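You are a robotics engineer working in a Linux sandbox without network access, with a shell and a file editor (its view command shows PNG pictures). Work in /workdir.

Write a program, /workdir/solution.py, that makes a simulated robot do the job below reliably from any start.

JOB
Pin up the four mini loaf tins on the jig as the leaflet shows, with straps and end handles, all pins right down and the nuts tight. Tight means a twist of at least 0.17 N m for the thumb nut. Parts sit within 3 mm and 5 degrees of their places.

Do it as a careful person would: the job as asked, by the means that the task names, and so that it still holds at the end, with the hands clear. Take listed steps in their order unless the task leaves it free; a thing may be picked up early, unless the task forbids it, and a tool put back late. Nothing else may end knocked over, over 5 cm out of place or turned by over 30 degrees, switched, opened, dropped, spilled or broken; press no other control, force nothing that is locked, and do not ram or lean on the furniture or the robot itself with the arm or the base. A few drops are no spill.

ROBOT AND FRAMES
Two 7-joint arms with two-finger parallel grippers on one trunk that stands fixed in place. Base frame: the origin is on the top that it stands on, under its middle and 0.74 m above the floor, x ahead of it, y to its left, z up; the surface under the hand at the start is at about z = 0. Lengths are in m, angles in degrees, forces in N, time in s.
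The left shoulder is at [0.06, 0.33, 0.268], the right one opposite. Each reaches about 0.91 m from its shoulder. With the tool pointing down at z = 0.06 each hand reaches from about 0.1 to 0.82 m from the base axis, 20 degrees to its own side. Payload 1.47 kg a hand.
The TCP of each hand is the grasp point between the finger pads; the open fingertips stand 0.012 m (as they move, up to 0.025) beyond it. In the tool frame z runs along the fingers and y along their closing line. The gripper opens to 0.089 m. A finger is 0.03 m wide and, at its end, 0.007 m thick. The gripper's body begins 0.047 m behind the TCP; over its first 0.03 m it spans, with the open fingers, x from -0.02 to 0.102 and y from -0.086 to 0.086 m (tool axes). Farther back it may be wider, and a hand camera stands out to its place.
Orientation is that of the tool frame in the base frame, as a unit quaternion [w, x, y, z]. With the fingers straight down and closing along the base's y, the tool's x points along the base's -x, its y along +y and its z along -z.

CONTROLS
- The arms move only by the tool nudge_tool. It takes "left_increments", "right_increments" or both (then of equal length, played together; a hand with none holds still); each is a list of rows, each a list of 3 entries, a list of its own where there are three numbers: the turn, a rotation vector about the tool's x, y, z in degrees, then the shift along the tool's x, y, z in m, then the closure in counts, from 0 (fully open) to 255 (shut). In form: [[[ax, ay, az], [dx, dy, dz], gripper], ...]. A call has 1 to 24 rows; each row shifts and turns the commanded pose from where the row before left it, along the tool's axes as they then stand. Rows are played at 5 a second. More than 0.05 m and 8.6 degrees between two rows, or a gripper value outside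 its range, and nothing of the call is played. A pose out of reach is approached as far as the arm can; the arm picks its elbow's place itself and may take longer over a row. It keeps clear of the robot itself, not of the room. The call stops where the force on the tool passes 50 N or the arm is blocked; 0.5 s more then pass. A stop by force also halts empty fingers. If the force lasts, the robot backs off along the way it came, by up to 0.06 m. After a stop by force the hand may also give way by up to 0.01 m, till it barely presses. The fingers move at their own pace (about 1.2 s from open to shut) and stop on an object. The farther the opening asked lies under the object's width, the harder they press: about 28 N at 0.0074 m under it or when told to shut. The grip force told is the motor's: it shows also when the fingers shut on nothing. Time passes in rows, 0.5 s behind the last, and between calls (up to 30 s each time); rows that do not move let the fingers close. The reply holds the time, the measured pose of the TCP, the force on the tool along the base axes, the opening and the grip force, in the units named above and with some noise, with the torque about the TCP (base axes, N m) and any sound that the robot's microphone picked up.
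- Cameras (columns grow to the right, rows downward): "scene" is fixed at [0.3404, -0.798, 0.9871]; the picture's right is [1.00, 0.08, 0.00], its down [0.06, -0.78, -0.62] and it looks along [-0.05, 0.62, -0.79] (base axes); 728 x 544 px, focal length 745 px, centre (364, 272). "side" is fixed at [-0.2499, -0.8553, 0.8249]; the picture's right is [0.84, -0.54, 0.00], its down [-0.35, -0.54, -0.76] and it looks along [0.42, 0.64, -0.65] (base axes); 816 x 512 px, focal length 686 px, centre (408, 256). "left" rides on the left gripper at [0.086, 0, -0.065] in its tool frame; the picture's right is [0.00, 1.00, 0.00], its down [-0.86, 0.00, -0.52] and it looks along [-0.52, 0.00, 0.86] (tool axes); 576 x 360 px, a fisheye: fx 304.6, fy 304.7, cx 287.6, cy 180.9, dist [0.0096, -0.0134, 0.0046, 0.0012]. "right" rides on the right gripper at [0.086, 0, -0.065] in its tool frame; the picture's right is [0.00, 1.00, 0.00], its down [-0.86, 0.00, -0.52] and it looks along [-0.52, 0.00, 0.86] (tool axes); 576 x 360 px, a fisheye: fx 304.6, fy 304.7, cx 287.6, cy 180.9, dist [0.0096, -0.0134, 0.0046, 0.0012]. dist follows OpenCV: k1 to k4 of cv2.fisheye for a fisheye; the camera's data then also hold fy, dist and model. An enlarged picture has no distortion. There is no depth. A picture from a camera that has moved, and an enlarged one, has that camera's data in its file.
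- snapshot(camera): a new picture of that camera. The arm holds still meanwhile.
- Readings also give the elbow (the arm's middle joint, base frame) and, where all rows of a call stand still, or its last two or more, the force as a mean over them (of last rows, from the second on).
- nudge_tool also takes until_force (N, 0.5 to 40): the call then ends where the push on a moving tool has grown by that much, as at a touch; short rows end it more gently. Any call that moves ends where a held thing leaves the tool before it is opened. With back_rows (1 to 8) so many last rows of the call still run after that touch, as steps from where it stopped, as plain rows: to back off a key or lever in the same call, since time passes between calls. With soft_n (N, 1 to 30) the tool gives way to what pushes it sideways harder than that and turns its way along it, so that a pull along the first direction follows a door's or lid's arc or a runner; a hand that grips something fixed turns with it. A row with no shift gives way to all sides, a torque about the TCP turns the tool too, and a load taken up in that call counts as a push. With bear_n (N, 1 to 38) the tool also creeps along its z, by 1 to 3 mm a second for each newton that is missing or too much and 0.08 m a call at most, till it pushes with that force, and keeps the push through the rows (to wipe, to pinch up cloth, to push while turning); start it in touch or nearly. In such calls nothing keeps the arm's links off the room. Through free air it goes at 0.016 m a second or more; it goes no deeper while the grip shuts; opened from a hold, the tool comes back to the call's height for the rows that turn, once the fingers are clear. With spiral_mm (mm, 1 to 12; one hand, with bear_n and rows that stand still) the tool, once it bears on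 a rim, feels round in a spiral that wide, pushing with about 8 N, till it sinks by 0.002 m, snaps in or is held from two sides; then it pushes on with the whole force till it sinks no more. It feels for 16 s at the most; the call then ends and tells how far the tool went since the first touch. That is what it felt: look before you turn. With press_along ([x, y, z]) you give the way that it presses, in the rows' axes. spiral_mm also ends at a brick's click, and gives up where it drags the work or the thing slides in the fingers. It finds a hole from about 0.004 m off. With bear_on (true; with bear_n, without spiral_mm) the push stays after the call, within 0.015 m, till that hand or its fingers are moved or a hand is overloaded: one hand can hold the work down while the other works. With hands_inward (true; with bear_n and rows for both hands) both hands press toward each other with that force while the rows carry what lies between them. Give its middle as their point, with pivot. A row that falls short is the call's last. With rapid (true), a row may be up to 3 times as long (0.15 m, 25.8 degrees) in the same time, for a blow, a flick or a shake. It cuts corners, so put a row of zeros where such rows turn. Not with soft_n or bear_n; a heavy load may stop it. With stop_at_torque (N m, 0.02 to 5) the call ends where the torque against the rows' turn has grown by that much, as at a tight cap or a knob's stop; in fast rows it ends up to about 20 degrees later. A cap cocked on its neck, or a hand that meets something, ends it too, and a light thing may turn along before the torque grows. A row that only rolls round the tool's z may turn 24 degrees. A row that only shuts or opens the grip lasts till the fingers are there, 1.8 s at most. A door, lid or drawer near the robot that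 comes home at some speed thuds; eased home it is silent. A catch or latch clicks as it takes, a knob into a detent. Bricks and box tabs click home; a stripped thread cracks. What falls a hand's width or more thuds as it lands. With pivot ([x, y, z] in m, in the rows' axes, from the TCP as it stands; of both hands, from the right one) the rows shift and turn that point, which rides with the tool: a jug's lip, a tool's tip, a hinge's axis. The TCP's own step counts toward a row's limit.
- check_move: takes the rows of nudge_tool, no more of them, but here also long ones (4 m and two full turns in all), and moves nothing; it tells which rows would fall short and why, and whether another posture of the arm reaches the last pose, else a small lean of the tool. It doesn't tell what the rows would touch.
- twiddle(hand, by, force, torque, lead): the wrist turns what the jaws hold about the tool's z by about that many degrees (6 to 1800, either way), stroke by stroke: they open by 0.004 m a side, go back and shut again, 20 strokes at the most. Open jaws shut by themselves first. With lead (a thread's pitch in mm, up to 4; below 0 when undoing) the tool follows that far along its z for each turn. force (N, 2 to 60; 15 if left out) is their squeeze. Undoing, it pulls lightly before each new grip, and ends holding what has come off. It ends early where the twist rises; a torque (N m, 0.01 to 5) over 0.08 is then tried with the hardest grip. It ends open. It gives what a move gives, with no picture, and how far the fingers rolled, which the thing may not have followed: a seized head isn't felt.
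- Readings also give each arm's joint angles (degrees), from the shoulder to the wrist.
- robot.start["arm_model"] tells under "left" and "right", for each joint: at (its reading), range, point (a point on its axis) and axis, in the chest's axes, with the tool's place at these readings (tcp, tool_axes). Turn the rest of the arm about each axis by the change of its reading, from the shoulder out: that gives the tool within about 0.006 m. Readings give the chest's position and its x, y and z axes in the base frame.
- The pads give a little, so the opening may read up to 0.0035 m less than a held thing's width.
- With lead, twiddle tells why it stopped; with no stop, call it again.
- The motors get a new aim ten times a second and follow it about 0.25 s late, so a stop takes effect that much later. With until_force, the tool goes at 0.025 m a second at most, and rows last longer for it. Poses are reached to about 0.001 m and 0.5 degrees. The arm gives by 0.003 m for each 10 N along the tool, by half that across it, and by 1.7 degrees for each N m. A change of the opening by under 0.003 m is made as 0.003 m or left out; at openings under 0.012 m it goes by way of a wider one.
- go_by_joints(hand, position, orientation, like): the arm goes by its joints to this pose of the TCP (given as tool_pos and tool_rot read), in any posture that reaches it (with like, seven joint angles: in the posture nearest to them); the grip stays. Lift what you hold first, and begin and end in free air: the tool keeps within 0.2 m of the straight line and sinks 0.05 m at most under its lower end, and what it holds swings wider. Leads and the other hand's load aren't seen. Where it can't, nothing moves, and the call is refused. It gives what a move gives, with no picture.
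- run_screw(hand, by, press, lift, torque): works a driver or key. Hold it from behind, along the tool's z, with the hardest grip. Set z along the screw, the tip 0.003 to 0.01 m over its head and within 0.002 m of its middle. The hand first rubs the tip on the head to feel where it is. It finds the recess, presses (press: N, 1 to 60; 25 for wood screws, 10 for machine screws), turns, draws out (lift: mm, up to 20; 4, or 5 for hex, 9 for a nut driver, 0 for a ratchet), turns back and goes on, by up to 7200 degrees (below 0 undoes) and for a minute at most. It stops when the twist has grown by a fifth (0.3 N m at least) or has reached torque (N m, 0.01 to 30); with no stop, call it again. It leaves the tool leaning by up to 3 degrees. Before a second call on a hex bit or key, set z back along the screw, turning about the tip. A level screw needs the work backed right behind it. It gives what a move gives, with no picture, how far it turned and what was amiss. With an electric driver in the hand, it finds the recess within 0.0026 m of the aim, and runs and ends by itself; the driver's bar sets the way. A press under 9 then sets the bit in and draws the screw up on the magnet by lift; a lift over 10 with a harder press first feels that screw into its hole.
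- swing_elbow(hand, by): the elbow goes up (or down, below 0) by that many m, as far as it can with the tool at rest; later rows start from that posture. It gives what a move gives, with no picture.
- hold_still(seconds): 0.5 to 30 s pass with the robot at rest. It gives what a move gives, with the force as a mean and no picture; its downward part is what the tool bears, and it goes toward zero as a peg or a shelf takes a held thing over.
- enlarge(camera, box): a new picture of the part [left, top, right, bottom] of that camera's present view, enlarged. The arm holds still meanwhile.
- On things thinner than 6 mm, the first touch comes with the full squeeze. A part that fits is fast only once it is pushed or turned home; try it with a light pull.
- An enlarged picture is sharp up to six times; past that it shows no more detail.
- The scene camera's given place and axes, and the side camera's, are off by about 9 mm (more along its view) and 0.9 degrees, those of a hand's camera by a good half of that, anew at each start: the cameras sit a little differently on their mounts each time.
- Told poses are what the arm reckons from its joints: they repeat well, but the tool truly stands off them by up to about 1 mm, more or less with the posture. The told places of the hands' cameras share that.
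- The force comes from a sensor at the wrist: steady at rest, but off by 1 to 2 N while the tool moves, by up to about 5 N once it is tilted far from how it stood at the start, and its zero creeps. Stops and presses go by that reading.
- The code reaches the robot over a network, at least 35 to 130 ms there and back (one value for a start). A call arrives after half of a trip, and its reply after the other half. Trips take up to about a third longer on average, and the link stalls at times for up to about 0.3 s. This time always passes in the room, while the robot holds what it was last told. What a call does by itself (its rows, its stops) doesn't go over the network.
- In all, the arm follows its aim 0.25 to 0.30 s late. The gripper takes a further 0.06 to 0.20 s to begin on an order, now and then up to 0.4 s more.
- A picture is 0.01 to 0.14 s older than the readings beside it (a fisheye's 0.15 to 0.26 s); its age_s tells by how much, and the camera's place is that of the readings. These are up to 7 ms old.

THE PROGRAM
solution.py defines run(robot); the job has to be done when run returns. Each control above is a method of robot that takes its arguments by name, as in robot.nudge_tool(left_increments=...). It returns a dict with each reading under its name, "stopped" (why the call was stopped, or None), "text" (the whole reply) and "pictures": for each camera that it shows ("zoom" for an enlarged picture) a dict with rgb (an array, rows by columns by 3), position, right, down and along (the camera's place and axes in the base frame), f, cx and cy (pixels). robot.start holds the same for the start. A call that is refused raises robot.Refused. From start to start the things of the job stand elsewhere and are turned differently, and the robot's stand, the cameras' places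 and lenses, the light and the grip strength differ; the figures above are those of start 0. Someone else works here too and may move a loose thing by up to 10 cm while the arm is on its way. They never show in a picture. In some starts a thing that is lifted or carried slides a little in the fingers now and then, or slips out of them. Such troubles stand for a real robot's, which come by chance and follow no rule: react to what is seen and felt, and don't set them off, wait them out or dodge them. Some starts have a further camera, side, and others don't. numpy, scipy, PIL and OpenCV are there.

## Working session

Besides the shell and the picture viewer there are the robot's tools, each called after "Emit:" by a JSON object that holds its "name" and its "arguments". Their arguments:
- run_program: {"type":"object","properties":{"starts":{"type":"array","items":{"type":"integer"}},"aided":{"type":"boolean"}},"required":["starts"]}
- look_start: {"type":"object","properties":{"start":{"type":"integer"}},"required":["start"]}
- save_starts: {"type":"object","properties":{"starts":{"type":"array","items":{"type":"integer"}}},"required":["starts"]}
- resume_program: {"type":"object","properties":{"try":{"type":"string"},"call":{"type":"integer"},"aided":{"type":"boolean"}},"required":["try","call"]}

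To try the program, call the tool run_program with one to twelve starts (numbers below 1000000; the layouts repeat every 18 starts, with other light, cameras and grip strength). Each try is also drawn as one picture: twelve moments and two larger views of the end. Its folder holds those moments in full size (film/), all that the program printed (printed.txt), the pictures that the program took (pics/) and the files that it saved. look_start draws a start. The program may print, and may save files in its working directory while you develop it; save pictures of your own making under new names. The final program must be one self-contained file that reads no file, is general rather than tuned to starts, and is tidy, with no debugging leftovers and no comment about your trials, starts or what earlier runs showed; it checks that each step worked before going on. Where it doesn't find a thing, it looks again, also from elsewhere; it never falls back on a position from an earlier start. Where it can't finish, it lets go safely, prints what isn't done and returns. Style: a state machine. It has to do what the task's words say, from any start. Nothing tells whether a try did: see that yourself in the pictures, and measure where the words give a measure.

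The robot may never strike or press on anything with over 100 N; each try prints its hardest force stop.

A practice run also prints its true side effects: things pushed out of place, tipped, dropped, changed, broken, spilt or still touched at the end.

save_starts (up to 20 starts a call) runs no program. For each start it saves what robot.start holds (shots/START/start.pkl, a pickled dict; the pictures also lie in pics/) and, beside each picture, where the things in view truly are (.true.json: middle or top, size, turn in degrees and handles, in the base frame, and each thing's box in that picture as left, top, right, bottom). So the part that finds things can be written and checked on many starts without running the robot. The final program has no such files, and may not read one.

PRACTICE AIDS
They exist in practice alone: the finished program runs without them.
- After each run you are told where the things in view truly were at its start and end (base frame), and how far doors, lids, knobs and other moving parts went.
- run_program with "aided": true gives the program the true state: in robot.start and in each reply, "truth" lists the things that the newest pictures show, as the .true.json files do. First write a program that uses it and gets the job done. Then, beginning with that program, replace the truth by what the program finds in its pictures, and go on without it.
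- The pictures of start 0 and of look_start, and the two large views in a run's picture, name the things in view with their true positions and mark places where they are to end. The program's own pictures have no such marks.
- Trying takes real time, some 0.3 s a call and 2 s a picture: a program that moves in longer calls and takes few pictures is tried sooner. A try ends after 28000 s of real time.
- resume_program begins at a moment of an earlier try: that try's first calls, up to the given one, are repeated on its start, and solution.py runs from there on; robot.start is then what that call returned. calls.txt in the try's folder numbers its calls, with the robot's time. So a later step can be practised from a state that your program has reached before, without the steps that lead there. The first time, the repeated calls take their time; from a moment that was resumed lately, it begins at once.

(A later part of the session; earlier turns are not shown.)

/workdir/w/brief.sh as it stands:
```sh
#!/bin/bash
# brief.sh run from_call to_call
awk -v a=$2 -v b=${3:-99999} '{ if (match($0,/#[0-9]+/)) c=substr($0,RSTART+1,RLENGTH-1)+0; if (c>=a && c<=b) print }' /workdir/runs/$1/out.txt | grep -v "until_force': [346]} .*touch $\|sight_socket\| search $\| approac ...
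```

Emit:
{"name": "run_program", "arguments": {"starts": [180,181,182,183,184,185,186,187,191,194,197,198]}}

```text
start 180: the program ran to its end; ended at 1417 s after 547 calls; force stops 0; side effects: none; picture: runs/028_start180/film.png
truly, at the start (base frame, m): mini loaf tin middle [0.055, 0.139, 0.021], turned -73.0 degrees; mini loaf tin middle [0.237, 0.362, 0.021], turned 168.0 degrees; mini loaf tin middle [0.317, 0.203, 0.021], turned -100.0 degrees; mini loaf tin middle [0.407, 0.342, 0.021], turned 24.0 degrees; flat strap middle [0.418, -0.05, 0.015], turned -90.0 degrees; flat strap middle [0.466, -0.05, 0.015], turned -90.0 degrees; tack pin middle [0.195, -0.305, 0.025], turned -90.0 degrees; tack pin middle [0.195, -0.35, 0.025], turned -90.0 degrees; tack pin middle [0.238, -0.305, 0.025], turned -90.0 degrees; tack pin middle [0.238, -0.35, 0.025], turned -90.0 degrees; tack pin middle [0.281, -0.305, 0.025], turned -90.0 degrees; tack pin middle [0.281, -0.35, 0.025], turned -90.0 degrees; tack pin middle [0.324, -0.305, 0.025], turned -90.0 degrees; tack pin middle [0.324, -0.35, 0.025], turned -90.0 degrees; end handle middle [0.418, -0.294, 0.009], turned -114.0 degrees; end handle middle [0.493, -0.36, 0.009], turned -90.0 degrees
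truly, at the end (base frame, m): mini loaf tin middle [0.3, 0.067, 0.039], turned -90.0 degrees; mini loaf tin middle [0.3, -0.089, 0.039], turned 90.0 degrees; mini loaf tin middle [0.3, -0.167, 0.039], turned -90.0 degrees; mini loaf tin middle [0.3, -0.011, 0.039], turned -90.0 degrees; flat strap middle [0.268, -0.05, 0.061], turned -90.0 degrees; flat strap middle [0.332, -0.05, 0.061], turned -90.0 degrees; tack pin middle [0.268, 0.067, 0.062], turned -45.0 degrees; tack pin middle [0.332, 0.067, 0.062], turned -45.0 degrees; tack pin middle [0.268, -0.167, 0.062], turned -90.0 degrees; tack pin middle [0.268, -0.011, 0.062], turned -90.0 degrees; tack pin middle [0.332, -0.167, 0.062], turned -90.0 degrees; tack pin middle [0.332, -0.089, 0.062], turned -90.0 degrees; tack pin middle [0.268, -0.089, 0.062], turned -90.0 degrees; tack pin middle [0.332, -0.011, 0.062], turned -90.0 degrees; end handle middle [0.3, -0.229, 0.071], turned -89.0 degrees; end handle middle [0.3, 0.129, 0.071], turned 91.0 degrees
END t 1417.0

start 181: the program ran to its end; ended at 1424 s after 572 calls; force stops 0; side effects: none; picture: runs/028_start181/film.png
truly, at the start (base frame, m): mini loaf tin middle [0.094, 0.236, 0.021], turned 98.0 degrees; mini loaf tin middle [0.25, 0.453, 0.021], turned 32.0 degrees; mini loaf tin middle [0.381, 0.308, 0.021], turned -80.0 degrees; mini loaf tin middle [0.459, 0.403, 0.021], turned -82.0 degrees; flat strap middle [0.418, 0.05, 0.015], turned -90.0 degrees; flat strap middle [0.466, 0.05, 0.015], turned -90.0 degrees; tack pin middle [0.195, -0.205, 0.025], turned -90.0 degrees; tack pin middle [0.195, -0.25, 0.025], turned -90.0 degrees; tack pin middle [0.238, -0.205, 0.025], turned -90.0 degrees; tack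 pin middle [0.238, -0.25, 0.025], turned -90.0 degrees; tack pin middle [0.281, -0.205, 0.025], turned -90.0 degrees; tack pin middle [0.281, -0.25, 0.025], turned -90.0 degrees; tack pin middle [0.324, -0.205, 0.025], turned -90.0 degrees; tack pin middle [0.324, -0.25, 0.025], turned -90.0 degrees; end handle middle [0.478, -0.229, 0.009], turned -82.0 degrees; end handle middle [0.415, -0.327, 0.009], turned -101.0 degrees
truly, at the end (base frame, m): mini loaf tin middle [0.3, 0.166, 0.039], turned 90.0 degrees; mini loaf tin middle [0.301, 0.088, 0.039], turned -90.0 degrees; mini loaf tin middle [0.3, -0.067, 0.039], turned -90.0 degrees; mini loaf tin middle [0.3, 0.011, 0.039], turned -90.0 degrees; flat strap middle [0.268, 0.049, 0.061], turned -90.0 degrees; flat strap middle [0.333, 0.05, 0.061], turned -90.0 degrees; tack pin middle [0.332, 0.011, 0.062], turned -45.0 degrees; tack pin middle [0.332, 0.167, 0.062], turned -45.0 degrees; tack pin middle [0.268, 0.011, 0.062], turned -98.0 degrees; tack pin middle [0.268, 0.167, 0.062], turned -45.0 degrees; tack pin middle [0.268, -0.067, 0.062], turned -103.0 degrees; tack pin middle [0.268, 0.089, 0.062], turned -90.0 degrees; tack pin middle [0.332, -0.067, 0.062], turned -90.0 degrees; tack pin middle [0.332, 0.089, 0.062], turned -45.0 degrees; end handle middle [0.299, -0.129, 0.071], turned -90.0 degrees; end handle middle [0.301, 0.23, 0.071], turned 90.0 degrees
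 223.0 #142 recover !!!!!!!! the tin lay where it could not be gripped
END t 1424.1

start 182: the program ran to its end; ended at 1450 s after 568 calls; force stops 0; side effects: none; picture: runs/028_start182/film.png
truly, at the start (base frame, m): mini loaf tin middle [0.138, 0.209, 0.021], turned 155.0 degrees; mini loaf tin middle [0.24, 0.46, 0.021], turned 104.0 degrees; mini loaf tin middle [0.403, 0.305, 0.021], turned -114.0 degrees; mini loaf tin middle [0.414, 0.451, 0.021], turned -95.0 degrees; flat strap middle [0.418, 0.05, 0.015], turned -90.0 degrees; flat strap middle [0.466, 0.05, 0.015], turned -90.0 degrees; tack pin middle [0.195, -0.205, 0.025], turned -90.0 degrees; tack pin middle [0.195, -0.25, 0.025], turned -90.0 degrees; tack pin middle [0.238, -0.205, 0.025], turned -90.0 degrees; tack pin middle [0.238, -0.25, 0.025], turned -90.0 degrees; tack pin middle [0.281, -0.205, 0.025], turned -90.0 degrees; tack pin middle [0.281, -0.25, 0.025], turned -90.0 degrees; tack pin middle [0.324, -0.205, 0.025], turned -90.0 degrees; tack pin middle [0.324, -0.25, 0.025], turned -90.0 degrees; end handle middle [0.43, -0.183, 0.009], turned -105.0 degrees; end handle middle [0.487, -0.288, 0.009], turned -102.0 degrees
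truly, at the end (base frame, m): mini loaf tin middle [0.3, 0.089, 0.039], turned 90.0 degrees; mini loaf tin middle [0.301, 0.167, 0.039], turned 90.0 degrees; mini loaf tin middle [0.3, -0.067, 0.039], turned -90.0 degrees; mini loaf tin middle [0.3, 0.011, 0.039], turned -90.0 degrees; flat strap middle [0.268, 0.049, 0.061], turned -90.0 degrees; flat strap middle [0.332, 0.05, 0.061], turned -90.0 degrees; tack pin middle [0.332, 0.011, 0.062], turned 7.0 degrees; tack pin middle [0.332, 0.167, 0.062], turned -45.0 degrees; tack pin middle [0.268, 0.011, 0.062], turned -105.0 degrees; tack pin middle [0.268, 0.167, 0.062], turned -45.0 degrees; tack pin middle [0.268, -0.067, 0.062], turned -46.0 degrees; tack pin middle [0.268, 0.089, 0.062], turned -90.0 degrees; tack pin middle [0.332, -0.067, 0.062], turned -105.0 degrees; tack pin middle [0.332, 0.089, 0.062], turned -45.0 degrees; end handle middle [0.299, -0.129, 0.071], turned -89.0 degrees; end handle middle [0.3, 0.229, 0.071], turned 90.0 degrees
 122.8 #80 recover !!!!!!!! the left arm did not get there (stopped in row 5 (left hand): the held thing left the tool; the commanded pose is now the measured one)
END t 1449.9

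start 183: the program ran to its end; ended at 1343 s after 518 calls; force stops 0; side effects: none; picture: runs/028_start183/film.png
truly, at the start (base frame, m): mini loaf tin middle [0.087, 0.578, 0.021], turned -55.0 degrees; mini loaf tin middle [0.073, 0.749, 0.021], turned -122.0 degrees; mini loaf tin middle [0.375, 0.727, 0.021], turned -86.0 degrees; mini loaf tin middle [0.345, 0.815, 0.021], turned -82.0 degrees; flat strap middle [0.418, 0.45, 0.015], turned -91.0 degrees; flat strap middle [0.466, 0.45, 0.015], turned -90.0 degrees; tack pin middle [0.195, 0.195, 0.025], turned -90.0 degrees; tack pin middle [0.195, 0.15, 0.025], turned -90.0 degrees; tack pin middle [0.238, 0.195, 0.025], turned -90.0 degrees; tack pin middle [0.238, 0.15, 0.025], turned -90.0 degrees; tack pin middle [0.281, 0.195, 0.025], turned -90.0 degrees; tack pin middle [0.281, 0.15, 0.025], turned -90.0 degrees; tack pin middle [0.324, 0.195, 0.025], turned -90.0 degrees; tack pin middle [0.324, 0.15, 0.025], turned -90.0 degrees; end handle middle [0.455, 0.199, 0.009], turned 57.0 degrees; end handle middle [0.472, 0.075, 0.009], turned -88.0 degrees
truly, at the end (base frame, m): mini loaf tin middle [0.301, 0.567, 0.039], turned -90.0 degrees; mini loaf tin middle [0.3, 0.489, 0.039], turned 90.0 degrees; mini loaf tin middle [0.301, 0.333, 0.039], turned -90.0 degrees; mini loaf tin middle [0.301, 0.411, 0.039], turned -90.0 degrees; flat strap middle [0.269, 0.451, 0.061], turned -90.0 degrees; flat strap middle [0.333, 0.45, 0.061], turned -90.0 degrees; tack pin middle [0.268, 0.567, 0.062], turned 0.0 degrees; tack pin middle [0.332, 0.567, 0.062], turned 0.0 degrees; tack pin middle [0.268, 0.333, 0.062], turned -45.0 degrees; tack pin middle [0.268,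 0.489, 0.062], turned 0.0 degrees; tack pin middle [0.268, 0.411, 0.062], turned -45.0 degrees; tack pin middle [0.332, 0.489, 0.062], turned 0.0 degrees; tack pin middle [0.332, 0.333, 0.062], turned -45.0 degrees; tack pin middle [0.332, 0.411, 0.062], turned -45.0 degrees; end handle middle [0.3, 0.63, 0.071], turned 90.0 degrees; end handle middle [0.299, 0.271, 0.071], turned -89.0 degrees
END t 1343.3

start 184: the program ran to its end; ended at 1306 s after 503 calls; force stops 0; side effects: none; picture: runs/028_start184/film.png
truly, at the start (base frame, m): mini loaf tin middle [0.166, 0.509, 0.021], turned -8.0 degrees; mini loaf tin middle [0.142, 0.693, 0.021], turned 137.0 degrees; mini loaf tin middle [0.369, 0.503, 0.021], turned -104.0 degrees; mini loaf tin middle [0.293, 0.665, 0.021], turned -82.0 degrees; flat strap middle [0.418, 0.25, 0.015], turned -90.0 degrees; flat strap middle [0.466, 0.25, 0.015], turned -90.0 degrees; tack pin middle [0.195, -0.005, 0.025], turned -90.0 degrees; tack pin middle [0.195, -0.05, 0.025], turned -90.0 degrees; tack pin middle [0.238, -0.005, 0.025], turned -90.0 degrees; tack pin middle [0.238, -0.05, 0.025], turned -90.0 degrees; tack pin middle [0.281, -0.005, 0.025], turned -90.0 degrees; tack pin middle [0.281, -0.05, 0.025], turned -90.0 degrees; tack pin middle [0.324, -0.005, 0.025], turned -90.0 degrees; tack pin middle [0.324, -0.05, 0.025], turned -90.0 degrees; end handle middle [0.447, -0.018, 0.009], turned -96.0 degrees; end handle middle [0.473, -0.094, 0.009], turned -74.0 degrees
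truly, at the end (base frame, m): mini loaf tin middle [0.301, 0.21, 0.039], turned -90.0 degrees; mini loaf tin middle [0.301, 0.367, 0.039], turned 90.0 degrees; mini loaf tin middle [0.301, 0.133, 0.039], turned -90.0 degrees; mini loaf tin middle [0.301, 0.288, 0.039], turned -90.0 degrees; flat strap middle [0.268, 0.25, 0.061], turned -90.0 degrees; flat strap middle [0.333, 0.249, 0.061], turned -90.0 degrees; tack pin middle [0.332, 0.211, 0.062], turned -45.0 degrees; tack pin middle [0.332, 0.367, 0.062], turned 0.0 degrees; tack pin middle [0.269, 0.211, 0.062], turned -45.0 degrees; tack pin middle [0.268, 0.367, 0.062], turned 0.0 degrees; tack pin middle [0.268, 0.133, 0.062], turned -90.0 degrees; tack pin middle [0.269, 0.289, 0.062], turned -45.0 degrees; tack pin middle [0.332, 0.133, 0.062], turned -89.0 degrees; tack pin middle [0.332, 0.289, 0.062], turned -45.0 degrees; end handle middle [0.299, 0.07, 0.071], turned -90.0 degrees; end handle middle [0.299, 0.429, 0.071], turned 90.0 degrees
END t 1306.2

start 185: the program ran to its end; ended at 1445 s after 543 calls; force stops 0; side effects: none; picture: runs/028_start185/film.png
truly, at the start (base frame, m): mini loaf tin middle [0.185, 0.274, 0.021], turned 122.0 degrees; mini loaf tin middle [0.248, 0.408, 0.021], turned -111.0 degrees; mini loaf tin middle [0.337, 0.303, 0.021], turned -86.0 degrees; mini loaf tin middle [0.458, 0.476, 0.021], turned 62.0 degrees; flat strap middle [0.418, 0.05, 0.015], turned -90.0 degrees; flat strap middle [0.466, 0.05, 0.015], turned -90.0 degrees; tack pin middle [0.195, -0.205, 0.025], turned -90.0 degrees; tack pin middle [0.195, -0.25, 0.025], turned -90.0 degrees; tack pin middle [0.238, -0.205, 0.025], turned -90.0 degrees; tack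 pin middle [0.238, -0.25, 0.025], turned -90.0 degrees; tack pin middle [0.281, -0.205, 0.025], turned -90.0 degrees; tack pin middle [0.281, -0.25, 0.025], turned -90.0 degrees; tack pin middle [0.324, -0.205, 0.025], turned -90.0 degrees; tack pin middle [0.324, -0.25, 0.025], turned -90.0 degrees; end handle middle [0.478, -0.179, 0.009], turned -82.0 degrees; end handle middle [0.454, -0.315, 0.009], turned -106.0 degrees
truly, at the end (base frame, m): mini loaf tin middle [0.3, 0.011, 0.039], turned 90.0 degrees; mini loaf tin middle [0.301, 0.166, 0.039], turned -90.0 degrees; mini loaf tin middle [0.3, -0.067, 0.039], turned -90.0 degrees; mini loaf tin middle [0.3, 0.089, 0.039], turned 90.0 degrees; flat strap middle [0.269, 0.05, 0.061], turned -90.0 degrees; flat strap middle [0.333, 0.05, 0.061], turned -90.0 degrees; tack pin middle [0.332, 0.011, 0.062], turned -45.0 degrees; tack pin middle [0.332, 0.167, 0.062], turned -45.0 degrees; tack pin middle [0.268, 0.011, 0.062], turned -91.0 degrees; tack pin middle [0.269, 0.166, 0.062], turned -45.0 degrees; tack pin middle [0.268, -0.067, 0.062], turned -91.0 degrees; tack pin middle [0.268, 0.089, 0.062], turned -90.0 degrees; tack pin middle [0.332, -0.067, 0.062], turned -89.0 degrees; tack pin middle [0.332, 0.088, 0.062], turned -45.0 degrees; end handle middle [0.301, -0.129, 0.071], turned -90.0 degrees; end handle middle [0.301, 0.229, 0.071], turned 89.0 degrees
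END t 1444.9

start 186: the program ran to its end; ended at 1339 s after 517 calls; force stops 0; side effects: none; picture: runs/028_start186/film.png
truly, at the start (base frame, m): mini loaf tin middle [0.165, 0.496, 0.021], turned -89.0 degrees; mini loaf tin middle [0.099, 0.616, 0.021], turned 91.0 degrees; mini loaf tin middle [0.36, 0.532, 0.021], turned -65.0 degrees; mini loaf tin middle [0.29, 0.657, 0.021], turned 128.0 degrees; flat strap middle [0.414, 0.252, 0.015], turned -90.0 degrees; flat strap middle [0.466, 0.25, 0.015], turned -90.0 degrees; tack pin middle [0.195, -0.005, 0.025], turned -90.0 degrees; tack pin middle [0.195, -0.05, 0.025], turned -90.0 degrees; tack pin middle [0.238, -0.005, 0.025], turned -90.0 degrees; tack pin middle [0.238, -0.05, 0.025], turned -90.0 degrees; tack pin middle [0.281, -0.005, 0.025], turned -90.0 degrees; tack pin middle [0.281, -0.05, 0.025], turned -90.0 degrees; tack pin middle [0.324, -0.005, 0.025], turned -90.0 degrees; tack pin middle [0.324, -0.05, 0.025], turned -90.0 degrees; end handle middle [0.489, -0.017, 0.009], turned -98.0 degrees; end handle middle [0.45, -0.115, 0.009], turned -104.0 degrees
truly, at the end (base frame, m): mini loaf tin middle [0.3, 0.289, 0.039], turned -90.0 degrees; mini loaf tin middle [0.301, 0.367, 0.039], turned 90.0 degrees; mini loaf tin middle [0.3, 0.133, 0.039], turned -90.0 degrees; mini loaf tin middle [0.3, 0.211, 0.039], turned 90.0 degrees; flat strap middle [0.268, 0.25, 0.061], turned -90.0 degrees; flat strap middle [0.333, 0.249, 0.061], turned -90.0 degrees; tack pin middle [0.332, 0.211, 0.062], turned -45.0 degrees; tack pin middle [0.332, 0.367, 0.062], turned -1.0 degrees; tack pin middle [0.268, 0.211, 0.062], turned -45.0 degrees; tack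 pin middle [0.268, 0.367, 0.062], turned 0.0 degrees; tack pin middle [0.268, 0.133, 0.062], turned -90.0 degrees; tack pin middle [0.268, 0.289, 0.062], turned -45.0 degrees; tack pin middle [0.332, 0.133, 0.062], turned -89.0 degrees; tack pin middle [0.332, 0.289, 0.062], turned -45.0 degrees; end handle middle [0.299, 0.071, 0.071], turned -90.0 degrees; end handle middle [0.3, 0.429, 0.071], turned 89.0 degrees
END t 1339.1

start 187: the program ran to its end; ended at 1374 s after 550 calls; force stops 0; side effects: none; picture: runs/028_start187/film.png
truly, at the start (base frame, m): mini loaf tin middle [0.132, 0.665, 0.021], turned 164.0 degrees; mini loaf tin middle [0.166, 0.842, 0.021], turned 109.0 degrees; mini loaf tin middle [0.348, 0.735, 0.021], turned -68.0 degrees; mini loaf tin middle [0.399, 0.869, 0.021], turned 99.0 degrees; flat strap middle [0.418, 0.45, 0.015], turned -90.0 degrees; flat strap middle [0.466, 0.45, 0.015], turned -90.0 degrees; tack pin middle [0.195, 0.195, 0.025], turned -90.0 degrees; tack pin middle [0.195, 0.15, 0.025], turned -90.0 degrees; tack pin middle [0.238, 0.195, 0.025], turned -90.0 degrees; tack pin middle [0.238, 0.15, 0.025], turned -90.0 degrees; tack pin middle [0.281, 0.195, 0.025], turned -90.0 degrees; tack pin middle [0.281, 0.15, 0.025], turned -90.0 degrees; tack pin middle [0.324, 0.195, 0.025], turned -90.0 degrees; tack pin middle [0.324, 0.15, 0.025], turned -90.0 degrees; end handle middle [0.43, 0.164, 0.009], turned -95.0 degrees; end handle middle [0.47, 0.073, 0.009], turned -68.0 degrees
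truly, at the end (base frame, m): mini loaf tin middle [0.3, 0.333, 0.039], turned 90.0 degrees; mini loaf tin middle [0.301, 0.489, 0.039], turned 90.0 degrees; mini loaf tin middle [0.3, 0.411, 0.039], turned -91.0 degrees; mini loaf tin middle [0.301, 0.567, 0.039], turned 90.0 degrees; flat strap middle [0.268, 0.45, 0.061], turned -90.0 degrees; flat strap middle [0.333, 0.45, 0.061], turned -90.0 degrees; tack pin middle [0.268, 0.567, 0.062], turned 0.0 degrees; tack pin middle [0.332, 0.567, 0.062], turned 0.0 degrees; tack pin middle [0.268, 0.333, 0.062], turned -45.0 degrees; tack pin middle [0.268, 0.489, 0.062], turned 0.0 degrees; tack pin middle [0.268, 0.411, 0.062], turned -45.0 degrees; tack pin middle [0.332, 0.489, 0.062], turned 0.0 degrees; tack pin middle [0.332, 0.333, 0.062], turned -45.0 degrees; tack pin middle [0.333, 0.411, 0.062], turned -45.0 degrees; end handle middle [0.3, 0.271, 0.071], turned -89.0 degrees; end handle middle [0.299, 0.629, 0.071], turned 90.0 degrees
 192.5 #141 recover !!!!!!!! the left arm did not get there (stopped in row 6 (left hand): the held thing left the tool; the commanded pose is now the measured one)
 220.5 #161 recover !!!!!!!! the left arm did not get there (stopped in row 7 (left hand): the held thing left the tool; the commanded pose is now the measured one)
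END t 1373.7

start 191: the program ran to its end; ended at 823 s after 582 calls; force stops 0; side effects: none; picture: runs/028_start191/film.png
truly, at the start (base frame, m): mini loaf tin middle [0.098, 0.213, 0.021], turned 77.0 degrees; mini loaf tin middle [0.223, 0.396, 0.021], turned -107.0 degrees; mini loaf tin middle [0.458, 0.328, 0.021], turned -111.0 degrees; mini loaf tin middle [0.425, 0.484, 0.021], turned -141.0 degrees; flat strap middle [0.416, 0.053, 0.015], turned -91.0 degrees; flat strap middle [0.466, 0.05, 0.015], turned -90.0 degrees; tack pin middle [0.195, -0.205, 0.025], turned -90.0 degrees; tack pin middle [0.195, -0.25, 0.025], turned -90.0 degrees; tack pin middle [0.238, -0.205, 0.025], turned -90.0 degrees; tack pin middle [0.238, -0.25, 0.025], turned -90.0 degrees; tack pin middle [0.281, -0.205, 0.025], turned -90.0 degrees; tack pin middle [0.281, -0.25, 0.025], turned -90.0 degrees; tack pin middle [0.324, -0.205, 0.025], turned -90.0 degrees; tack pin middle [0.324, -0.25, 0.025], turned -90.0 degrees; end handle middle [0.432, -0.227, 0.009], turned -80.0 degrees; end handle middle [0.436, -0.327, 0.009], turned -65.0 degrees
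truly, at the end (base frame, m): mini loaf tin middle [0.3, 0.166, 0.039], turned 90.0 degrees; mini loaf tin middle [0.3, 0.089, 0.039], turned -90.0 degrees; mini loaf tin middle [0.3, -0.067, 0.039], turned -90.0 degrees; mini loaf tin middle [0.3, 0.011, 0.039], turned 90.0 degrees; flat strap middle [0.268, 0.049, 0.061], turned -90.0 degrees; flat strap middle [0.332, 0.05, 0.061], turned -90.0 degrees; tack pin middle [0.268, 0.011, 0.063], turned -76.0 degrees; tack pin middle [0.332, 0.089, 0.063], turned -39.0 degrees; tack pin middle [0.332, -0.067, 0.063], turned 164.0 degrees; tack pin middle [0.268, 0.088, 0.063], turned -15.0 degrees; tack pin middle [0.268, -0.068, 0.063], turned -105.0 degrees; tack pin middle [0.332, 0.011, 0.063], turned 129.0 degrees; tack pin middle [0.268, 0.167, 0.063], turned -13.0 degrees; tack pin middle [0.302, 0.047, 0.036], turned -166.0 degrees; end handle middle [0.432, -0.227, 0.009], turned -80.0 degrees; end handle middle [0.436, -0.327, 0.009], turned -65.0 degrees
 357.7 #233 recover !!!!!!!! the left arm did not get there (stopped in row 15 (left hand): the held thing left the tool; the commanded pose is now the measured one)
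 369.0 #242 recover !!!!!!!! the pin was not felt in its place
 455.7 #309 recover !!!!!!!! the left arm did not get there (stopped in row 14 (left hand): the held thing left the tool; the commanded pose is now the measured one)
 577.6 #397 recover !!!!!!!! the left arm did not get there (stopped in row 15 (left hand): the held thing left the tool; the commanded pose is now the measured one)
 813.2 #580 give_up !!!!!!!! no pin was found that can be taken
Stopped because no pin was found that can be taken. Not done: 1 x pin, 2 x end handle, 4 x thumb nut
END t 822.7

start 194: the program ran to its end; ended at 1737 s after 803 calls; force stops 0; side effects: none; picture: runs/028_start194/film.png
truly, at the start (base frame, m): mini loaf tin middle [0.225, 0.338, 0.021], turned -91.0 degrees; mini loaf tin middle [0.188, 0.432, 0.021], turned 116.0 degrees; mini loaf tin middle [0.377, 0.31, 0.021], turned -102.0 degrees; mini loaf tin middle [0.32, 0.481, 0.021], turned -171.0 degrees; flat strap middle [0.418, 0.05, 0.015], turned -90.0 degrees; flat strap middle [0.466, 0.05, 0.015], turned -90.0 degrees; tack pin middle [0.195, -0.205, 0.025], turned -90.0 degrees; tack pin middle [0.195, -0.25, 0.025], turned -90.0 degrees; tack pin middle [0.238, -0.205, 0.025], turned -90.0 degrees; tack pin middle [0.238, -0.25, 0.025], turned -90.0 degrees; tack pin middle [0.281, -0.205, 0.025], turned -90.0 degrees; tack pin middle [0.281, -0.25, 0.025], turned -90.0 degrees; tack pin middle [0.324, -0.205, 0.025], turned -90.0 degrees; tack pin middle [0.324, -0.25, 0.025], turned -90.0 degrees; end handle middle [0.483, -0.243, 0.009], turned -89.0 degrees; end handle middle [0.495, -0.312, 0.009], turned -74.0 degrees
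truly, at the end (base frame, m): mini loaf tin middle [0.3, 0.089, 0.039], turned -90.0 degrees; mini loaf tin middle [0.3, 0.166, 0.039], turned 90.0 degrees; mini loaf tin middle [0.3, -0.067, 0.039], turned -90.0 degrees; mini loaf tin middle [0.3, 0.011, 0.039], turned 90.0 degrees; flat strap middle [0.332, 0.049, 0.061], turned -90.0 degrees; flat strap middle [0.268, 0.049, 0.061], turned -90.0 degrees; tack pin middle [0.332, 0.01, 0.062], turned -46.0 degrees; tack pin middle [0.332, 0.167, 0.062], turned -45.0 degrees; tack pin middle [0.268, 0.011, 0.062], turned -90.0 degrees; tack pin middle [0.268, 0.166, 0.062], turned -45.0 degrees; tack pin middle [0.268, -0.067, 0.062], turned -90.0 degrees; tack pin middle [0.268, 0.089, 0.062], turned -90.0 degrees; tack pin middle [0.332, -0.067, 0.062], turned -91.0 degrees; tack pin middle [0.332, 0.088, 0.062], turned -45.0 degrees; end handle middle [0.3, -0.129, 0.071], turned -90.0 degrees; end handle middle [0.3, 0.229, 0.071], turned 91.0 degrees
 120.6 #77 recover !!!!!!!! the fingers did not close on the tin
 183.4 #122 recover !!!!!!!! the left arm did not get there (stopped in row 5 (left hand): the held thing left the tool; the commanded pose is now the measured one)
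 218.3 #143 recover !!!!!!!! the right arm did not get there (stopped in row 5 (right hand): the held thing left the tool; the commanded pose is now the measured one)
 312.5 #210 recover !!!!!!!! the left arm did not get there (stopped in row 8 (left hand): the held thing left the tool; the commanded pose is now the measured one)
 521.3 #367 recover !!!!!!!! the strap lay where it could not be gripped
 548.0 #391 recover !!!!!!!! the strap lay where it could not be gripped
 579.9 #418 recover !!!!!!!! the strap lay where it could not be gripped
END t 1737.1

start 197: the program ran to its end; ended at 1341 s after 510 calls; force stops 0; side effects: none; picture: runs/028_start197/film.png
truly, at the start (base frame, m): mini loaf tin middle [0.079, 0.566, 0.021], turned -122.0 degrees; mini loaf tin middle [0.21, 0.748, 0.021], turned 145.0 degrees; mini loaf tin middle [0.36, 0.627, 0.021], turned -78.0 degrees; mini loaf tin middle [0.341, 0.75, 0.021], turned 47.0 degrees; flat strap middle [0.418, 0.35, 0.015], turned -90.0 degrees; flat strap middle [0.466, 0.35, 0.015], turned -90.0 degrees; tack pin middle [0.195, 0.095, 0.025], turned -90.0 degrees; tack pin middle [0.195, 0.05, 0.025], turned -90.0 degrees; tack pin middle [0.238, 0.095, 0.025], turned -90.0 degrees; tack pin middle [0.238, 0.05, 0.025], turned -90.0 degrees; tack pin middle [0.281, 0.095, 0.025], turned -90.0 degrees; tack pin middle [0.281, 0.05, 0.025], turned -90.0 degrees; tack pin middle [0.324, 0.095, 0.025], turned -90.0 degrees; tack pin middle [0.324, 0.05, 0.025], turned -90.0 degrees; end handle middle [0.475, 0.105, 0.009], turned -97.0 degrees; end handle middle [0.309, -0.063, 0.009], turned -74.0 degrees
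truly, at the end (base frame, m): mini loaf tin middle [0.301, 0.467, 0.039], turned 90.0 degrees; mini loaf tin middle [0.301, 0.311, 0.039], turned 90.0 degrees; mini loaf tin middle [0.3, 0.233, 0.039], turned -90.0 degrees; mini loaf tin middle [0.3, 0.389, 0.039], turned -90.0 degrees; flat strap middle [0.269, 0.35, 0.061], turned -90.0 degrees; flat strap middle [0.332, 0.35, 0.061], turned -90.0 degrees; tack pin middle [0.332, 0.31, 0.062], turned -45.0 degrees; tack pin middle [0.332, 0.467, 0.062], turned 0.0 degrees; tack pin middle [0.269, 0.233, 0.062], turned -45.0 degrees; tack pin middle [0.268, 0.389, 0.062], turned 0.0 degrees; tack pin middle [0.268, 0.311, 0.062], turned -45.0 degrees; tack pin middle [0.268, 0.467, 0.062], turned 0.0 degrees; tack pin middle [0.332, 0.233, 0.062], turned -90.0 degrees; tack pin middle [0.332, 0.389, 0.062], turned -46.0 degrees; end handle middle [0.299, 0.171, 0.071], turned -90.0 degrees; end handle middle [0.3, 0.529, 0.071], turned 90.0 degrees
END t 1340.6

start 198: the program ran to its end; ended at 1011 s after 707 calls; force stops 0; side effects: none; picture: runs/028_start198/film.png
truly, at the start (base frame, m): mini loaf tin middle [0.055, 0.139, 0.021], turned -73.0 degrees; mini loaf tin middle [0.237, 0.362, 0.021], turned 168.0 degrees; mini loaf tin middle [0.317, 0.203, 0.021], turned -100.0 degrees; mini loaf tin middle [0.407, 0.342, 0.021], turned 24.0 degrees; flat strap middle [0.418, -0.05, 0.015], turned -90.0 degrees; flat strap middle [0.466, -0.05, 0.015], turned -90.0 degrees; tack pin middle [0.195, -0.305, 0.025], turned -90.0 degrees; tack pin middle [0.195, -0.35, 0.025], turned -90.0 degrees; tack pin middle [0.238, -0.305, 0.025], turned -90.0 degrees; tack pin middle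 [0.238, -0.35, 0.025], turned -90.0 degrees; tack pin middle [0.281, -0.305, 0.025], turned -90.0 degrees; tack pin middle [0.281, -0.35, 0.025], turned -90.0 degrees; tack pin middle [0.324, -0.305, 0.025], turned -90.0 degrees; tack pin middle [0.324, -0.35, 0.025], turned -90.0 degrees; end handle middle [0.418, -0.294, 0.009], turned -114.0 degrees; end handle middle [0.493, -0.36, 0.009], turned -90.0 degrees
truly, at the end (base frame, m): mini loaf tin middle [0.3, -0.089, 0.039], turned -90.0 degrees; mini loaf tin middle [0.3, -0.011, 0.039], turned 90.0 degrees; mini loaf tin middle [0.3, -0.167, 0.039], turned -90.0 degrees; mini loaf tin middle [0.3, 0.067, 0.039], turned -90.0 degrees; flat strap middle [0.268, -0.05, 0.061], turned -90.0 degrees; flat strap middle [0.332, -0.05, 0.061], turned -90.0 degrees; tack pin middle [0.268, 0.067, 0.063], turned -45.0 degrees; tack pin middle [0.332, 0.067, 0.063], turned -54.0 degrees; tack pin middle [0.268, -0.167, 0.063], turned -89.0 degrees; tack pin middle [0.268, -0.011, 0.063], turned -90.0 degrees; tack pin middle [0.332, -0.167, 0.063], turned -90.0 degrees; tack pin middle [0.332, -0.089, 0.063], turned -90.0 degrees; tack pin middle [0.268, -0.089, 0.063], turned -90.0 degrees; tack pin middle [0.332, -0.011, 0.063], turned -90.0 degrees; end handle middle [0.301, 0.129, 0.071], turned 91.0 degrees; end handle middle [0.301, -0.229, 0.071], turned -90.0 degrees
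 941.6 #653 recover !!!!!!!! the thumb nut was not made out between the fingers
 946.2 #658 recover !!!!!!!! the thumb nut was not made out between the fingers
 950.8 #663 recover !!!!!!!! the thumb nut was not made out between the fingers
 960.1 #669 recover !!!!!!!! the thumb nut had to be gripped afresh
 996.7 #696 recover !!!!!!!! the thumb nut was not made out between the fingers
1001.1 #701 give_up !!!!!!!! the thumb nut was not made out between the fingers
Stopped because the thumb nut was not made out between the fingers. Not done: 4 x thumb nut
END t 1010.7
```

```bash
cd /workdir; W=220 w/brief.sh 028_start198 560 710 | head -120
```

```text
      #564 spot (-0.105 -0.355 z4 l0 y0) (-0.019 -0.355 z4 l0 y0) (0.024 -0.355 z4 l0 y0) (-0.062 -0.355 z4 l0 y0)
      #564 to_seat 167 errands [('r', 2.2), ('r', 2.2), ('r', 2.3)]
      #565 nudge_tool {} [0.3484, 0.1167, 0.4766] F [0.4, -0.8, -0.1] w 0.088 row 16 (left): the arm was blocked (forearm on something outside) ['the left forearm leant on something, up to 21 N:']
      #566 nudge_tool {} [0.327, -0.0226, 0.3825] F [0.3, -0.6, 0.1] w 0.088 None ['the left forearm leant on something, up to 15 N:']
 829.6 #566 recover !!!!!!!!  row 16 (left hand): the arm was blocked (forearm on something outside)
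      #568 nudge_tool {} [0.3648, 0.2071, 0.5415] F [2.7, -0.8, 4.0] w 0.088 row 8 (left): the arm was blocked (forearm on something outside) ['the left forearm leant on something, up to 56 N:']
      #569 nudge_tool {} [0.3434, 0.0741, 0.4472] F [0.4, -0.4, 0.7] w 0.088 None ['the left forearm leant on something, up to 43 N:']
 835.8 #569 recover !!!!!!!!  row 8 (left hand): the arm was blocked (forearm on something outside)
      (8 no way)
      #580 nudge_tool {} [0.3604, 0.1899, 0.5311] F [-0.1, -0.4, 0.3] w 0.088 row 6 (left): the arm was blocked (forearm on something outside) ['the left forearm leant on something, up to 60 N:']
 843.8 #581 recover !!!!!!!!  row 6 (left hand): the arm was blocked (forearm on something outside)
      #583 nudge_tool {} [0.3753, 0.2687, 0.5784] F [-0.9, -4.3, -0.8] w 0.088 row 7 (left): the arm was blocked (forearm on something outside) ['the left forearm leant on something, up to 52 N:']
      #584 nudge_tool {} [0.3762, 0.2695, 0.5778] F [0.0, -0.8, 0.4] w 0.088 row 1 (left): the arm was blocked ['the left forearm leant on something, up to 22 N:']
 847.6 #584 recover !!!!!!!!  row 7 (left hand): the arm was blocked (forearm on something outside)
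      (8 no way)
      #590 spot 
      #590 to_seat 167 errands [('r', 2.2), ('r', 2.2), ('r', 2.2)]
      #595 look 0.77 d [ 0.1 -0.   0. ] (0.023 -0.355 z4 l0 y-180) 
 866.8 #597 grasp right part (0.023 -0.355 z4 l0 y-180) facing 0 lean -0 cost 2.20 -> seat 45 0 
 871.5 #600 carry w 0.0249 f 28.1
      route [(0.117, -0.3, 0.04), (0.117, -0.24, 0.025), (0.117, -0.176, 0.025), (0.117, -0.176, 0.088), (-0.032, -0.176, 0.088), (-0.032, -0.176, 0.088)]
      #603 in_grip 0.90 d [ 0.5  0.4 -0.8] [ 0.3 -0.1  0. ] 
 882.4 #607 tighten 
      (6 no way)
 886.9 #609 check [0.38, 0.2999, 0.6]
      #610 nudge_tool {} [0.3798, 0.2997, 0.6217] F [-0.3, -1.0, 0.1] w 0.0385 None ['left hand out of reach, approached as far as the arm can:row 2 (row 2: the arm is stretched; short by 0.018 m and 0.0 degrees)']
 888.5 #610 recover !!!!!!!! the left arm did not get there (out of reach)
 888.5 #610 check [0.3798, 0.2997, 0.6217]
      #611 nudge_tool {} [0.3797, 0.2997, 0.6218] F [-0.2, -0.8, 0.2] w 0.0385 None ['left hand out of reach, approached as far as the arm can:row 1 (row 1: the arm is stretched; short by 0.02 m and 0.0 degrees)']
 889.4 #611 recover !!!!!!!! the left arm did not get there (out of reach)
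      (8 no way)
      #617 spot 
      #617 to_seat 119 errands [('r', 2.2), ('r', 2.2), ('r', 2.6)]
      #622 look 0.78 d [-0.3  0.4 -0. ] (-0.020 -0.355 z4 l0 y0) 
 906.7 #624 grasp right part (-0.020 -0.355 z4 l0 y-180) facing 0 lean -15 cost 2.23 -> seat 45 -15 
 911.8 #627 carry w 0.0249 f 28.0
      route [(0.117, -0.3, 0.04), (0.117, -0.24, 0.025), (0.117, -0.176, 0.025), (0.117, -0.176, 0.088), (-0.032, -0.176, 0.088), (-0.032, -0.176, 0.088)]
      #629 nudge_tool {} [0.3935, -0.3568, 0.0829] F [0.1, -0.5, 0.2] w 0.0 row 5 (right): the held thing left the tool 
 913.5 #629 recover !!!!!!!!  row 5 (right hand): the held thing left the tool
      #640 spot (0.081 -0.339 z0 l73 y113) (-0.063 -0.355 z4 l0 y0) (-0.112 -0.356 z-0 l0 y0)
      #640 to_seat 73 errands [('r', 2.3), ('r', 2.4), ('r', 3.0)]
      #645 look 0.79 d [ 0.9  0.1 -0. ] (-0.062 -0.355 z4 l0 y-180) 
 931.4 #647 grasp right part (-0.062 -0.355 z4 l0 y-180) facing 0 lean -15 cost 2.27 -> seat 45 -15 
 936.2 #650 carry w 0.0249 f 27.9
      route [(0.117, -0.3, 0.04), (0.117, -0.24, 0.025), (0.117, -0.176, 0.025), (0.117, -0.176, 0.088), (-0.032, -0.176, 0.088), (-0.032, -0.176, 0.088)]
      #653 in_grip 0.32 d [-13.8  -0.    8.4] [-2.8 24.6 -0. ] 
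 941.6 #653 recover !!!!!!!! the thumb nut was not made out between the fingers
 944.4 #655 carry w 0.0235 f 28.1
      route [(-0.031, -0.176, 0.099), (-0.032, -0.176, 0.099), (-0.032, -0.176, 0.088)]
      #658 in_grip 0.25 d [-12.8   0.6   8. ] [ 2.7 23.8 -0. ] 
 946.2 #658 recover !!!!!!!! the thumb nut was not made out between the fingers
 949.0 #660 carry w 0.0235 f 27.3
      route [(-0.032, -0.176, 0.099), (-0.032, -0.176, 0.099), (-0.032, -0.176, 0.088)]
      #663 in_grip 0.27 d [-12.   -0.2   8. ] [ 0.8 24.   0. ] 
 950.8 #663 recover !!!!!!!! the thumb nut was not made out between the fingers
 953.5 #665 carry w 0.0235 f 27.8
      route [(-0.062, -0.355, 0.04), (-0.062, -0.355, 0.021)]
 956.4 #667 lay_by 
 960.1 #669 recover !!!!!!!! the thumb nut had to be gripped afresh
      (8 no way)
      #682 spot (0.080 -0.339 z0 l73 y112) (-0.106 -0.355 z4 l0 y0) (-0.063 -0.355 z0 l53 y-2)
      #682 to_seat 29 errands [('l', 2.6), ('l', 3.2), ('r', 3.2)]
      #688 look 0.91 d [ 0.5 -0.3 -0. ] (-0.105 -0.355 z4 l0 y0) 
 986.0 #690 grasp right part (-0.105 -0.355 z4 l0 y-180) facing 0 lean -15 cost 3.20 -> seat 45 -15 
 991.0 #693 carry w 0.0249 f 28.8
      route [(0.117, -0.3, 0.04), (0.117, -0.24, 0.025), (0.117, -0.176, 0.025), (0.117, -0.176, 0.088), (-0.032, -0.176, 0.088), (-0.032, -0.176, 0.088)]
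      #696 in_grip 0.17 d [ 0.6 -0.1  0.1] [-0.5 -1.3 -0. ] 
 996.7 #696 recover !!!!!!!! the thumb nut was not made out between the fingers
 999.3 #698 carry w 0.0240 f 27.8
      route [(-0.031, -0.176, 0.099), (-0.032, -0.176, 0.099), (-0.032, -0.176, 0.088)]
      #701 in_grip 0.24 d [1.  0.1 0. ] [ 0.3 -1.8 -0. ] 
1001.1 #701 give_up !!!!!!!! the thumb nut was not made out between the fingers
Stopped because the thumb nut was not made out between the fingers. Not done: 4 x thumb nut
1001.1 #701 retreat 
END t 1010.7
```

```bash
cd /workdir; W=220 w/brief.sh 028_start191 190 590 | head -150
```

```text
      #191 in_grip 0.66 d [-0.4 -0.  -0.7] [-0.  -0.1 -0.2] 
 304.6 #195 check [0.3307, 0.0509, 0.0809]
      #197 look 0.66 d [-0.1  0.7 -0. ]  
 306.3 #197 next_step ======== 6 pin [-0.032 -0.117]
      #201 spot (-0.018 -0.256 z25 l0 y0) (0.025 -0.256 z25 l0 y0) (-0.103 -0.256 z25 l0 y0) (-0.061 -0.256 z25 l0 y0) (-0.018 -0.300 z25 l0 y0) (-0.104 -0.301 z25 l0 y0) (-0.061 -0.301 z25 l0 y0) (0.025 -0.301 z25 l0 y0
      #201 to_seat 332 errands [('l', 0.6), ('l', 0.6), ('l', 0.6)]
      #205 look 0.90 d [0.  0.6 0. ]  
 322.1 #207 grasp left part (-0.018 -0.255 z25 l0 y-225) facing -45 lean 0 cost 0.57 -> seat -45 0 
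 326.4 #210 carry w 0.0135 f 28.1
      route [(-0.117, -0.255, 0.053), (-0.117, -0.195, 0.053), (-0.117, -0.117, 0.053), (-0.117, -0.117, 0.07), (-0.032, -0.117, 0.07), (-0.032, -0.117, 0.07)]
      #213 in_grip 0.79 d [ 0.5 -0.  -0.6] [-0.2 -0.   0. ] 
 337.4 #217 check [0.2687, -0.0671, 0.0927]
      #222 touch_top 0.2
 344.7 #222 next_step ======== 7 pin [ 0.032 -0.117]
      #222 to_seat 288 errands [('l', 0.6), ('l', 0.6), ('l', 0.6)]
      #226 look 0.89 d [-0.1  0.3  0. ]  
 349.4 #228 grasp left part (0.025 -0.255 z25 l0 y-225) facing -45 lean 0 cost 0.58 -> seat -45 -0 
 353.9 #231 carry w 0.0135 f 28.3
      route [(0.117, -0.255, 0.053), (0.117, -0.195, 0.025), (0.117, -0.117, 0.025), (0.117, -0.117, 0.07), (0.032, -0.117, 0.07), (0.032, -0.117, 0.07)]
      #233 nudge_tool {} [0.3398, -0.0663, 0.1201] F [0.4, -0.2, 0.6] w 0.0 row 15 (left): the held thing left the tool 
 357.7 #233 recover !!!!!!!!  row 15 (left hand): the held thing left the tool
 361.1 #237 check [0.3393, -0.066, 0.1602]
      #242 touch_top -6.1
 369.0 #242 recover !!!!!!!! the pin was not felt in its place
      #256 spot (-0.104 -0.300 z25 l0 y0) (-0.104 -0.255 z25 l0 y0) (-0.061 -0.300 z25 l0 y0) (-0.061 -0.255 z25 l0 y0) (-0.018 -0.300 z25 l0 y0)
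      #256 to_seat 244 errands [('l', 0.7), ('l', 0.7), ('l', 0.7)]
      #260 look 0.89 d [ 0.1 -0.8  0. ] (-0.061 -0.255 z25 l0 y0) 
 387.9 #262 grasp left part (-0.061 -0.255 z25 l0 y-225) facing -45 lean -0 cost 0.71 -> seat -45 -0 
 393.2 #265 carry w 0.0135 f 27.7
      route [(0.117, -0.255, 0.053), (0.117, -0.195, 0.025), (0.117, -0.117, 0.025), (0.117, -0.117, 0.07), (0.032, -0.117, 0.07), (0.032, -0.117, 0.07)]
      #268 in_grip 0.83 d [ 0.5  0.  -0.7] [-0.2 -0.2 -0. ] 
 404.5 #272 check [0.3324, -0.0673, 0.0913]
      #277 touch_top 0.2
 411.9 #277 next_step ======== 8 pin [-0.032 -0.039]
      #277 to_seat 202 errands [('l', 1.0), ('l', 1.0), ('l', 1.0)]
      #281 look 0.88 d [-0.1 -0.8  0. ] (-0.104 -0.256 z25 l0 y-225) 
 417.5 #283 grasp left part (-0.104 -0.256 z25 l0 y-225) facing -45 lean 0 cost 0.96 -> seat -45 -0 
 422.7 #286 carry w 0.0135 f 28.3
      route [(-0.117, -0.255, 0.053), (-0.117, -0.195, 0.02), (-0.117, -0.039, 0.02), (-0.117, -0.039, 0.07), (-0.032, -0.039, 0.07), (-0.032, -0.039, 0.07)]
      #289 in_grip 0.81 d [ 0.3  0.1 -0.5] [-0.1  0.   0. ] 
 434.1 #293 check [0.2688, 0.0105, 0.0925]
      #298 touch_top 0.2
 441.4 #298 next_step ======== 9 pin [ 0.032 -0.039]
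      #298 to_seat 163 errands [('r', 1.1), ('r', 1.1), ('l', 1.1)]
      #302 look 0.88 d [-0.   0.1  0. ] (0.025 -0.300 z25 l0 y0) 
 447.1 #304 grasp left part (0.025 -0.300 z25 l0 y-225) facing -45 lean 0 cost 1.09 -> seat -45 -0 
 452.2 #307 carry w 0.0135 f 27.5
      route [(0.117, -0.3, 0.053), (0.117, -0.24, 0.025), (0.117, -0.039, 0.025), (0.117, -0.039, 0.07), (0.032, -0.039, 0.07), (0.032, -0.039, 0.07)]
      #309 nudge_tool {} [0.416, -0.0032, 0.0752] F [-0.1, -0.2, 0.0] w 0.0 row 14 (left): the held thing left the tool 
 455.7 #309 recover !!!!!!!!  row 14 (left hand): the held thing left the tool
      #320 spot (-0.018 -0.299 z25 l0 y0) (0.120 -0.099 z15 l90 y-91) (0.127 -0.222 z-0 l90 y28)
      #320 to_seat 121 errands [('l', 1.1), ('l', 1.1), ('l', 1.1)]
      #324 look 0.88 d [ 0.3 -1.2  0. ] (-0.018 -0.300 z25 l0 y0) 
 471.9 #326 grasp left part (-0.018 -0.300 z25 l0 y-225) facing -45 lean -0 cost 1.11 -> seat -45 -0 
 477.3 #329 carry w 0.0135 f 28.1
      route [(0.117, -0.3, 0.053), (0.117, -0.24, 0.036), (0.117, -0.039, 0.036), (0.117, -0.039, 0.07), (0.032, -0.039, 0.07), (0.032, -0.039, 0.07)]
      #332 in_grip 0.83 d [ 0.3  0.  -0.7] [-0.2 -0.   0. ] 
 489.6 #336 check [0.3332, 0.0103, 0.0932]
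      #341 touch_top 0.2
 496.9 #341 next_step ======== 10 pin [-0.032  0.039]
      #341 to_seat 77 errands [('l', 1.4), ('l', 1.4), ('l', 1.5)]
      #345 look 0.85 d [-0.4 -1.1  0. ] (-0.062 -0.301 z25 l0 y0) 
 502.4 #347 grasp left part (-0.062 -0.301 z25 l0 y90) facing 270 lean -0 cost 1.41 -> seat -45 -0 
 507.6 #350 carry w 0.0135 f 27.9
      route [(-0.117, -0.3, 0.053), (-0.117, -0.24, 0.053), (-0.117, 0.039, 0.053), (-0.117, 0.039, 0.07), (-0.032, 0.039, 0.07), (-0.032, 0.039, 0.07)]
      #354 in_grip 0.80 d [ 0.6  0.  -0.4] [0.2 0.2 0. ] 
 521.2 #358 check [0.268, 0.0889, 0.0919]
      #363 touch_top 0.2
 528.6 #363 next_step ======== 11 pin [0.032 0.039]
      #363 to_seat 35 errands [('l', 1.8), ('l', 1.9), ('l', 2.1)]
      #368 look 0.86 d [-0.4 -1.   0. ] (-0.104 -0.301 z25 l0 y90) 
 535.2 #370 grasp left part (-0.104 -0.301 z25 l0 y90) facing 270 lean 0 cost 1.85 -> seat -45 -0 
 540.3 #373 carry w 0.0135 f 27.8
      route [(0.117, -0.3, 0.053), (0.117, -0.24, 0.036), (0.117, 0.039, 0.036), (0.117, 0.039, 0.07), (0.032, 0.039, 0.07), (0.032, 0.039, 0.07)]
      #377 in_grip 0.84 d [ 0.5 -0.1 -0.6] [-0.1 -0.1  0. ] 
 554.4 #381 check [0.3329, 0.0883, 0.0925]
      #386 touch_top 0.4
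 561.5 #386 next_step ======== 12 pin [-0.032  0.117]
      #386 to_seat 6 errands [('l', 3.6), ('l', 4.7), ('l', 5.1)]
      (1 no way)
      #390 look 0.82 d [ 0.3  0.  -0. ] (0.121 -0.099 z15 l90 y-91) 
 568.6 #392 grasp left part (0.121 -0.099 z15 l90 y-91) facing 269 lean 55 cost 3.59 -> seat 225 -35 
 573.9 #395 carry w 0.0132 f 27.8
      (1 no way)
      route [(0.121, -0.112, 0.095), (-0.032, 0.117, 0.095), (-0.032, 0.117, 0.07)]
      #397 nudge_tool {} [0.3036, 0.0959, 0.1344] F [0.5, -0.3, 0.5] w 0.0 row 15 (left): the held thing left the tool 
 577.6 #397 recover !!!!!!!!  row 15 (left hand): the held thing left the tool
      #406 spot 
      #406 to_seat 2 errands [('l', 5.1), ('r', 6.3)]
      (2 no way)
      #411 look 0.86 d [ 1.8  0.9 -0. ] (0.129 -0.221 z-0 l90 y28) 
 594.8 #413 grasp left part (0.129 -0.221 z-0 l90 y28) facing 28 lean 55 cost 5.06 -> seat 225 -35 
 600.1 #416 carry w 0.0135 f 27.7
      (2 no way)
      route [(0.141, -0.214, 0.095), (-0.032, 0.117, 0.095), (-0.032, 0.117, 0.07)]
      #421 in_grip 0.75 d [ 1.9 -0.2 -0.7] [-0.2  2.7  0. ] 
 615.9 #425 check [0.2508, 0.1499, 0.0917]
      #430 touch_top 0.3
 624.0 #430 next_step ======== 13 pin [0.032 0.117]
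      #435 spot 
      #439 spot 
      #445 spot 
      #448 spot 
      #451 spot 
      #458 nudge_tool {} [0.1407, 0.225, 0.1577] F [3.7, 0.7, -6.1] w 0.0867 None ['the left upper arm leant on something, up to 6 N:']
      #459 spot 
      #461 nudge_tool {} [0.3224, 0.3462, 0.1617] F [0.1, -0.1, -0.6] w 0.0885 None ['the left upper arm leant on something, up to 8 N:']
      #463 spot 
      #469 spot 
      #476 spot 
      #480 spot 
      #484 spot 
      #487 spot 
      #499 spot 
      #503 spot 
      #507 spot 
      #512 spot 
      #515 spot 
      #518 spot 
      (1 no way)
      #526 spot 
      (8 no way)
      #541 spot 
      #545 spot 
      #549 spot 
      #553 spot 
      #556 spot 
      #559 spot 
      (8 no way)
      #580 spot 
 813.2 #580 give_up !!!!!!!! no pin was found that can be taken
Stopped because no pin was found that can be taken. Not done: 1 x pin, 2 x end handle, 4 x thumb nut
 813.2 #580 retreat 
END t 822.7
```

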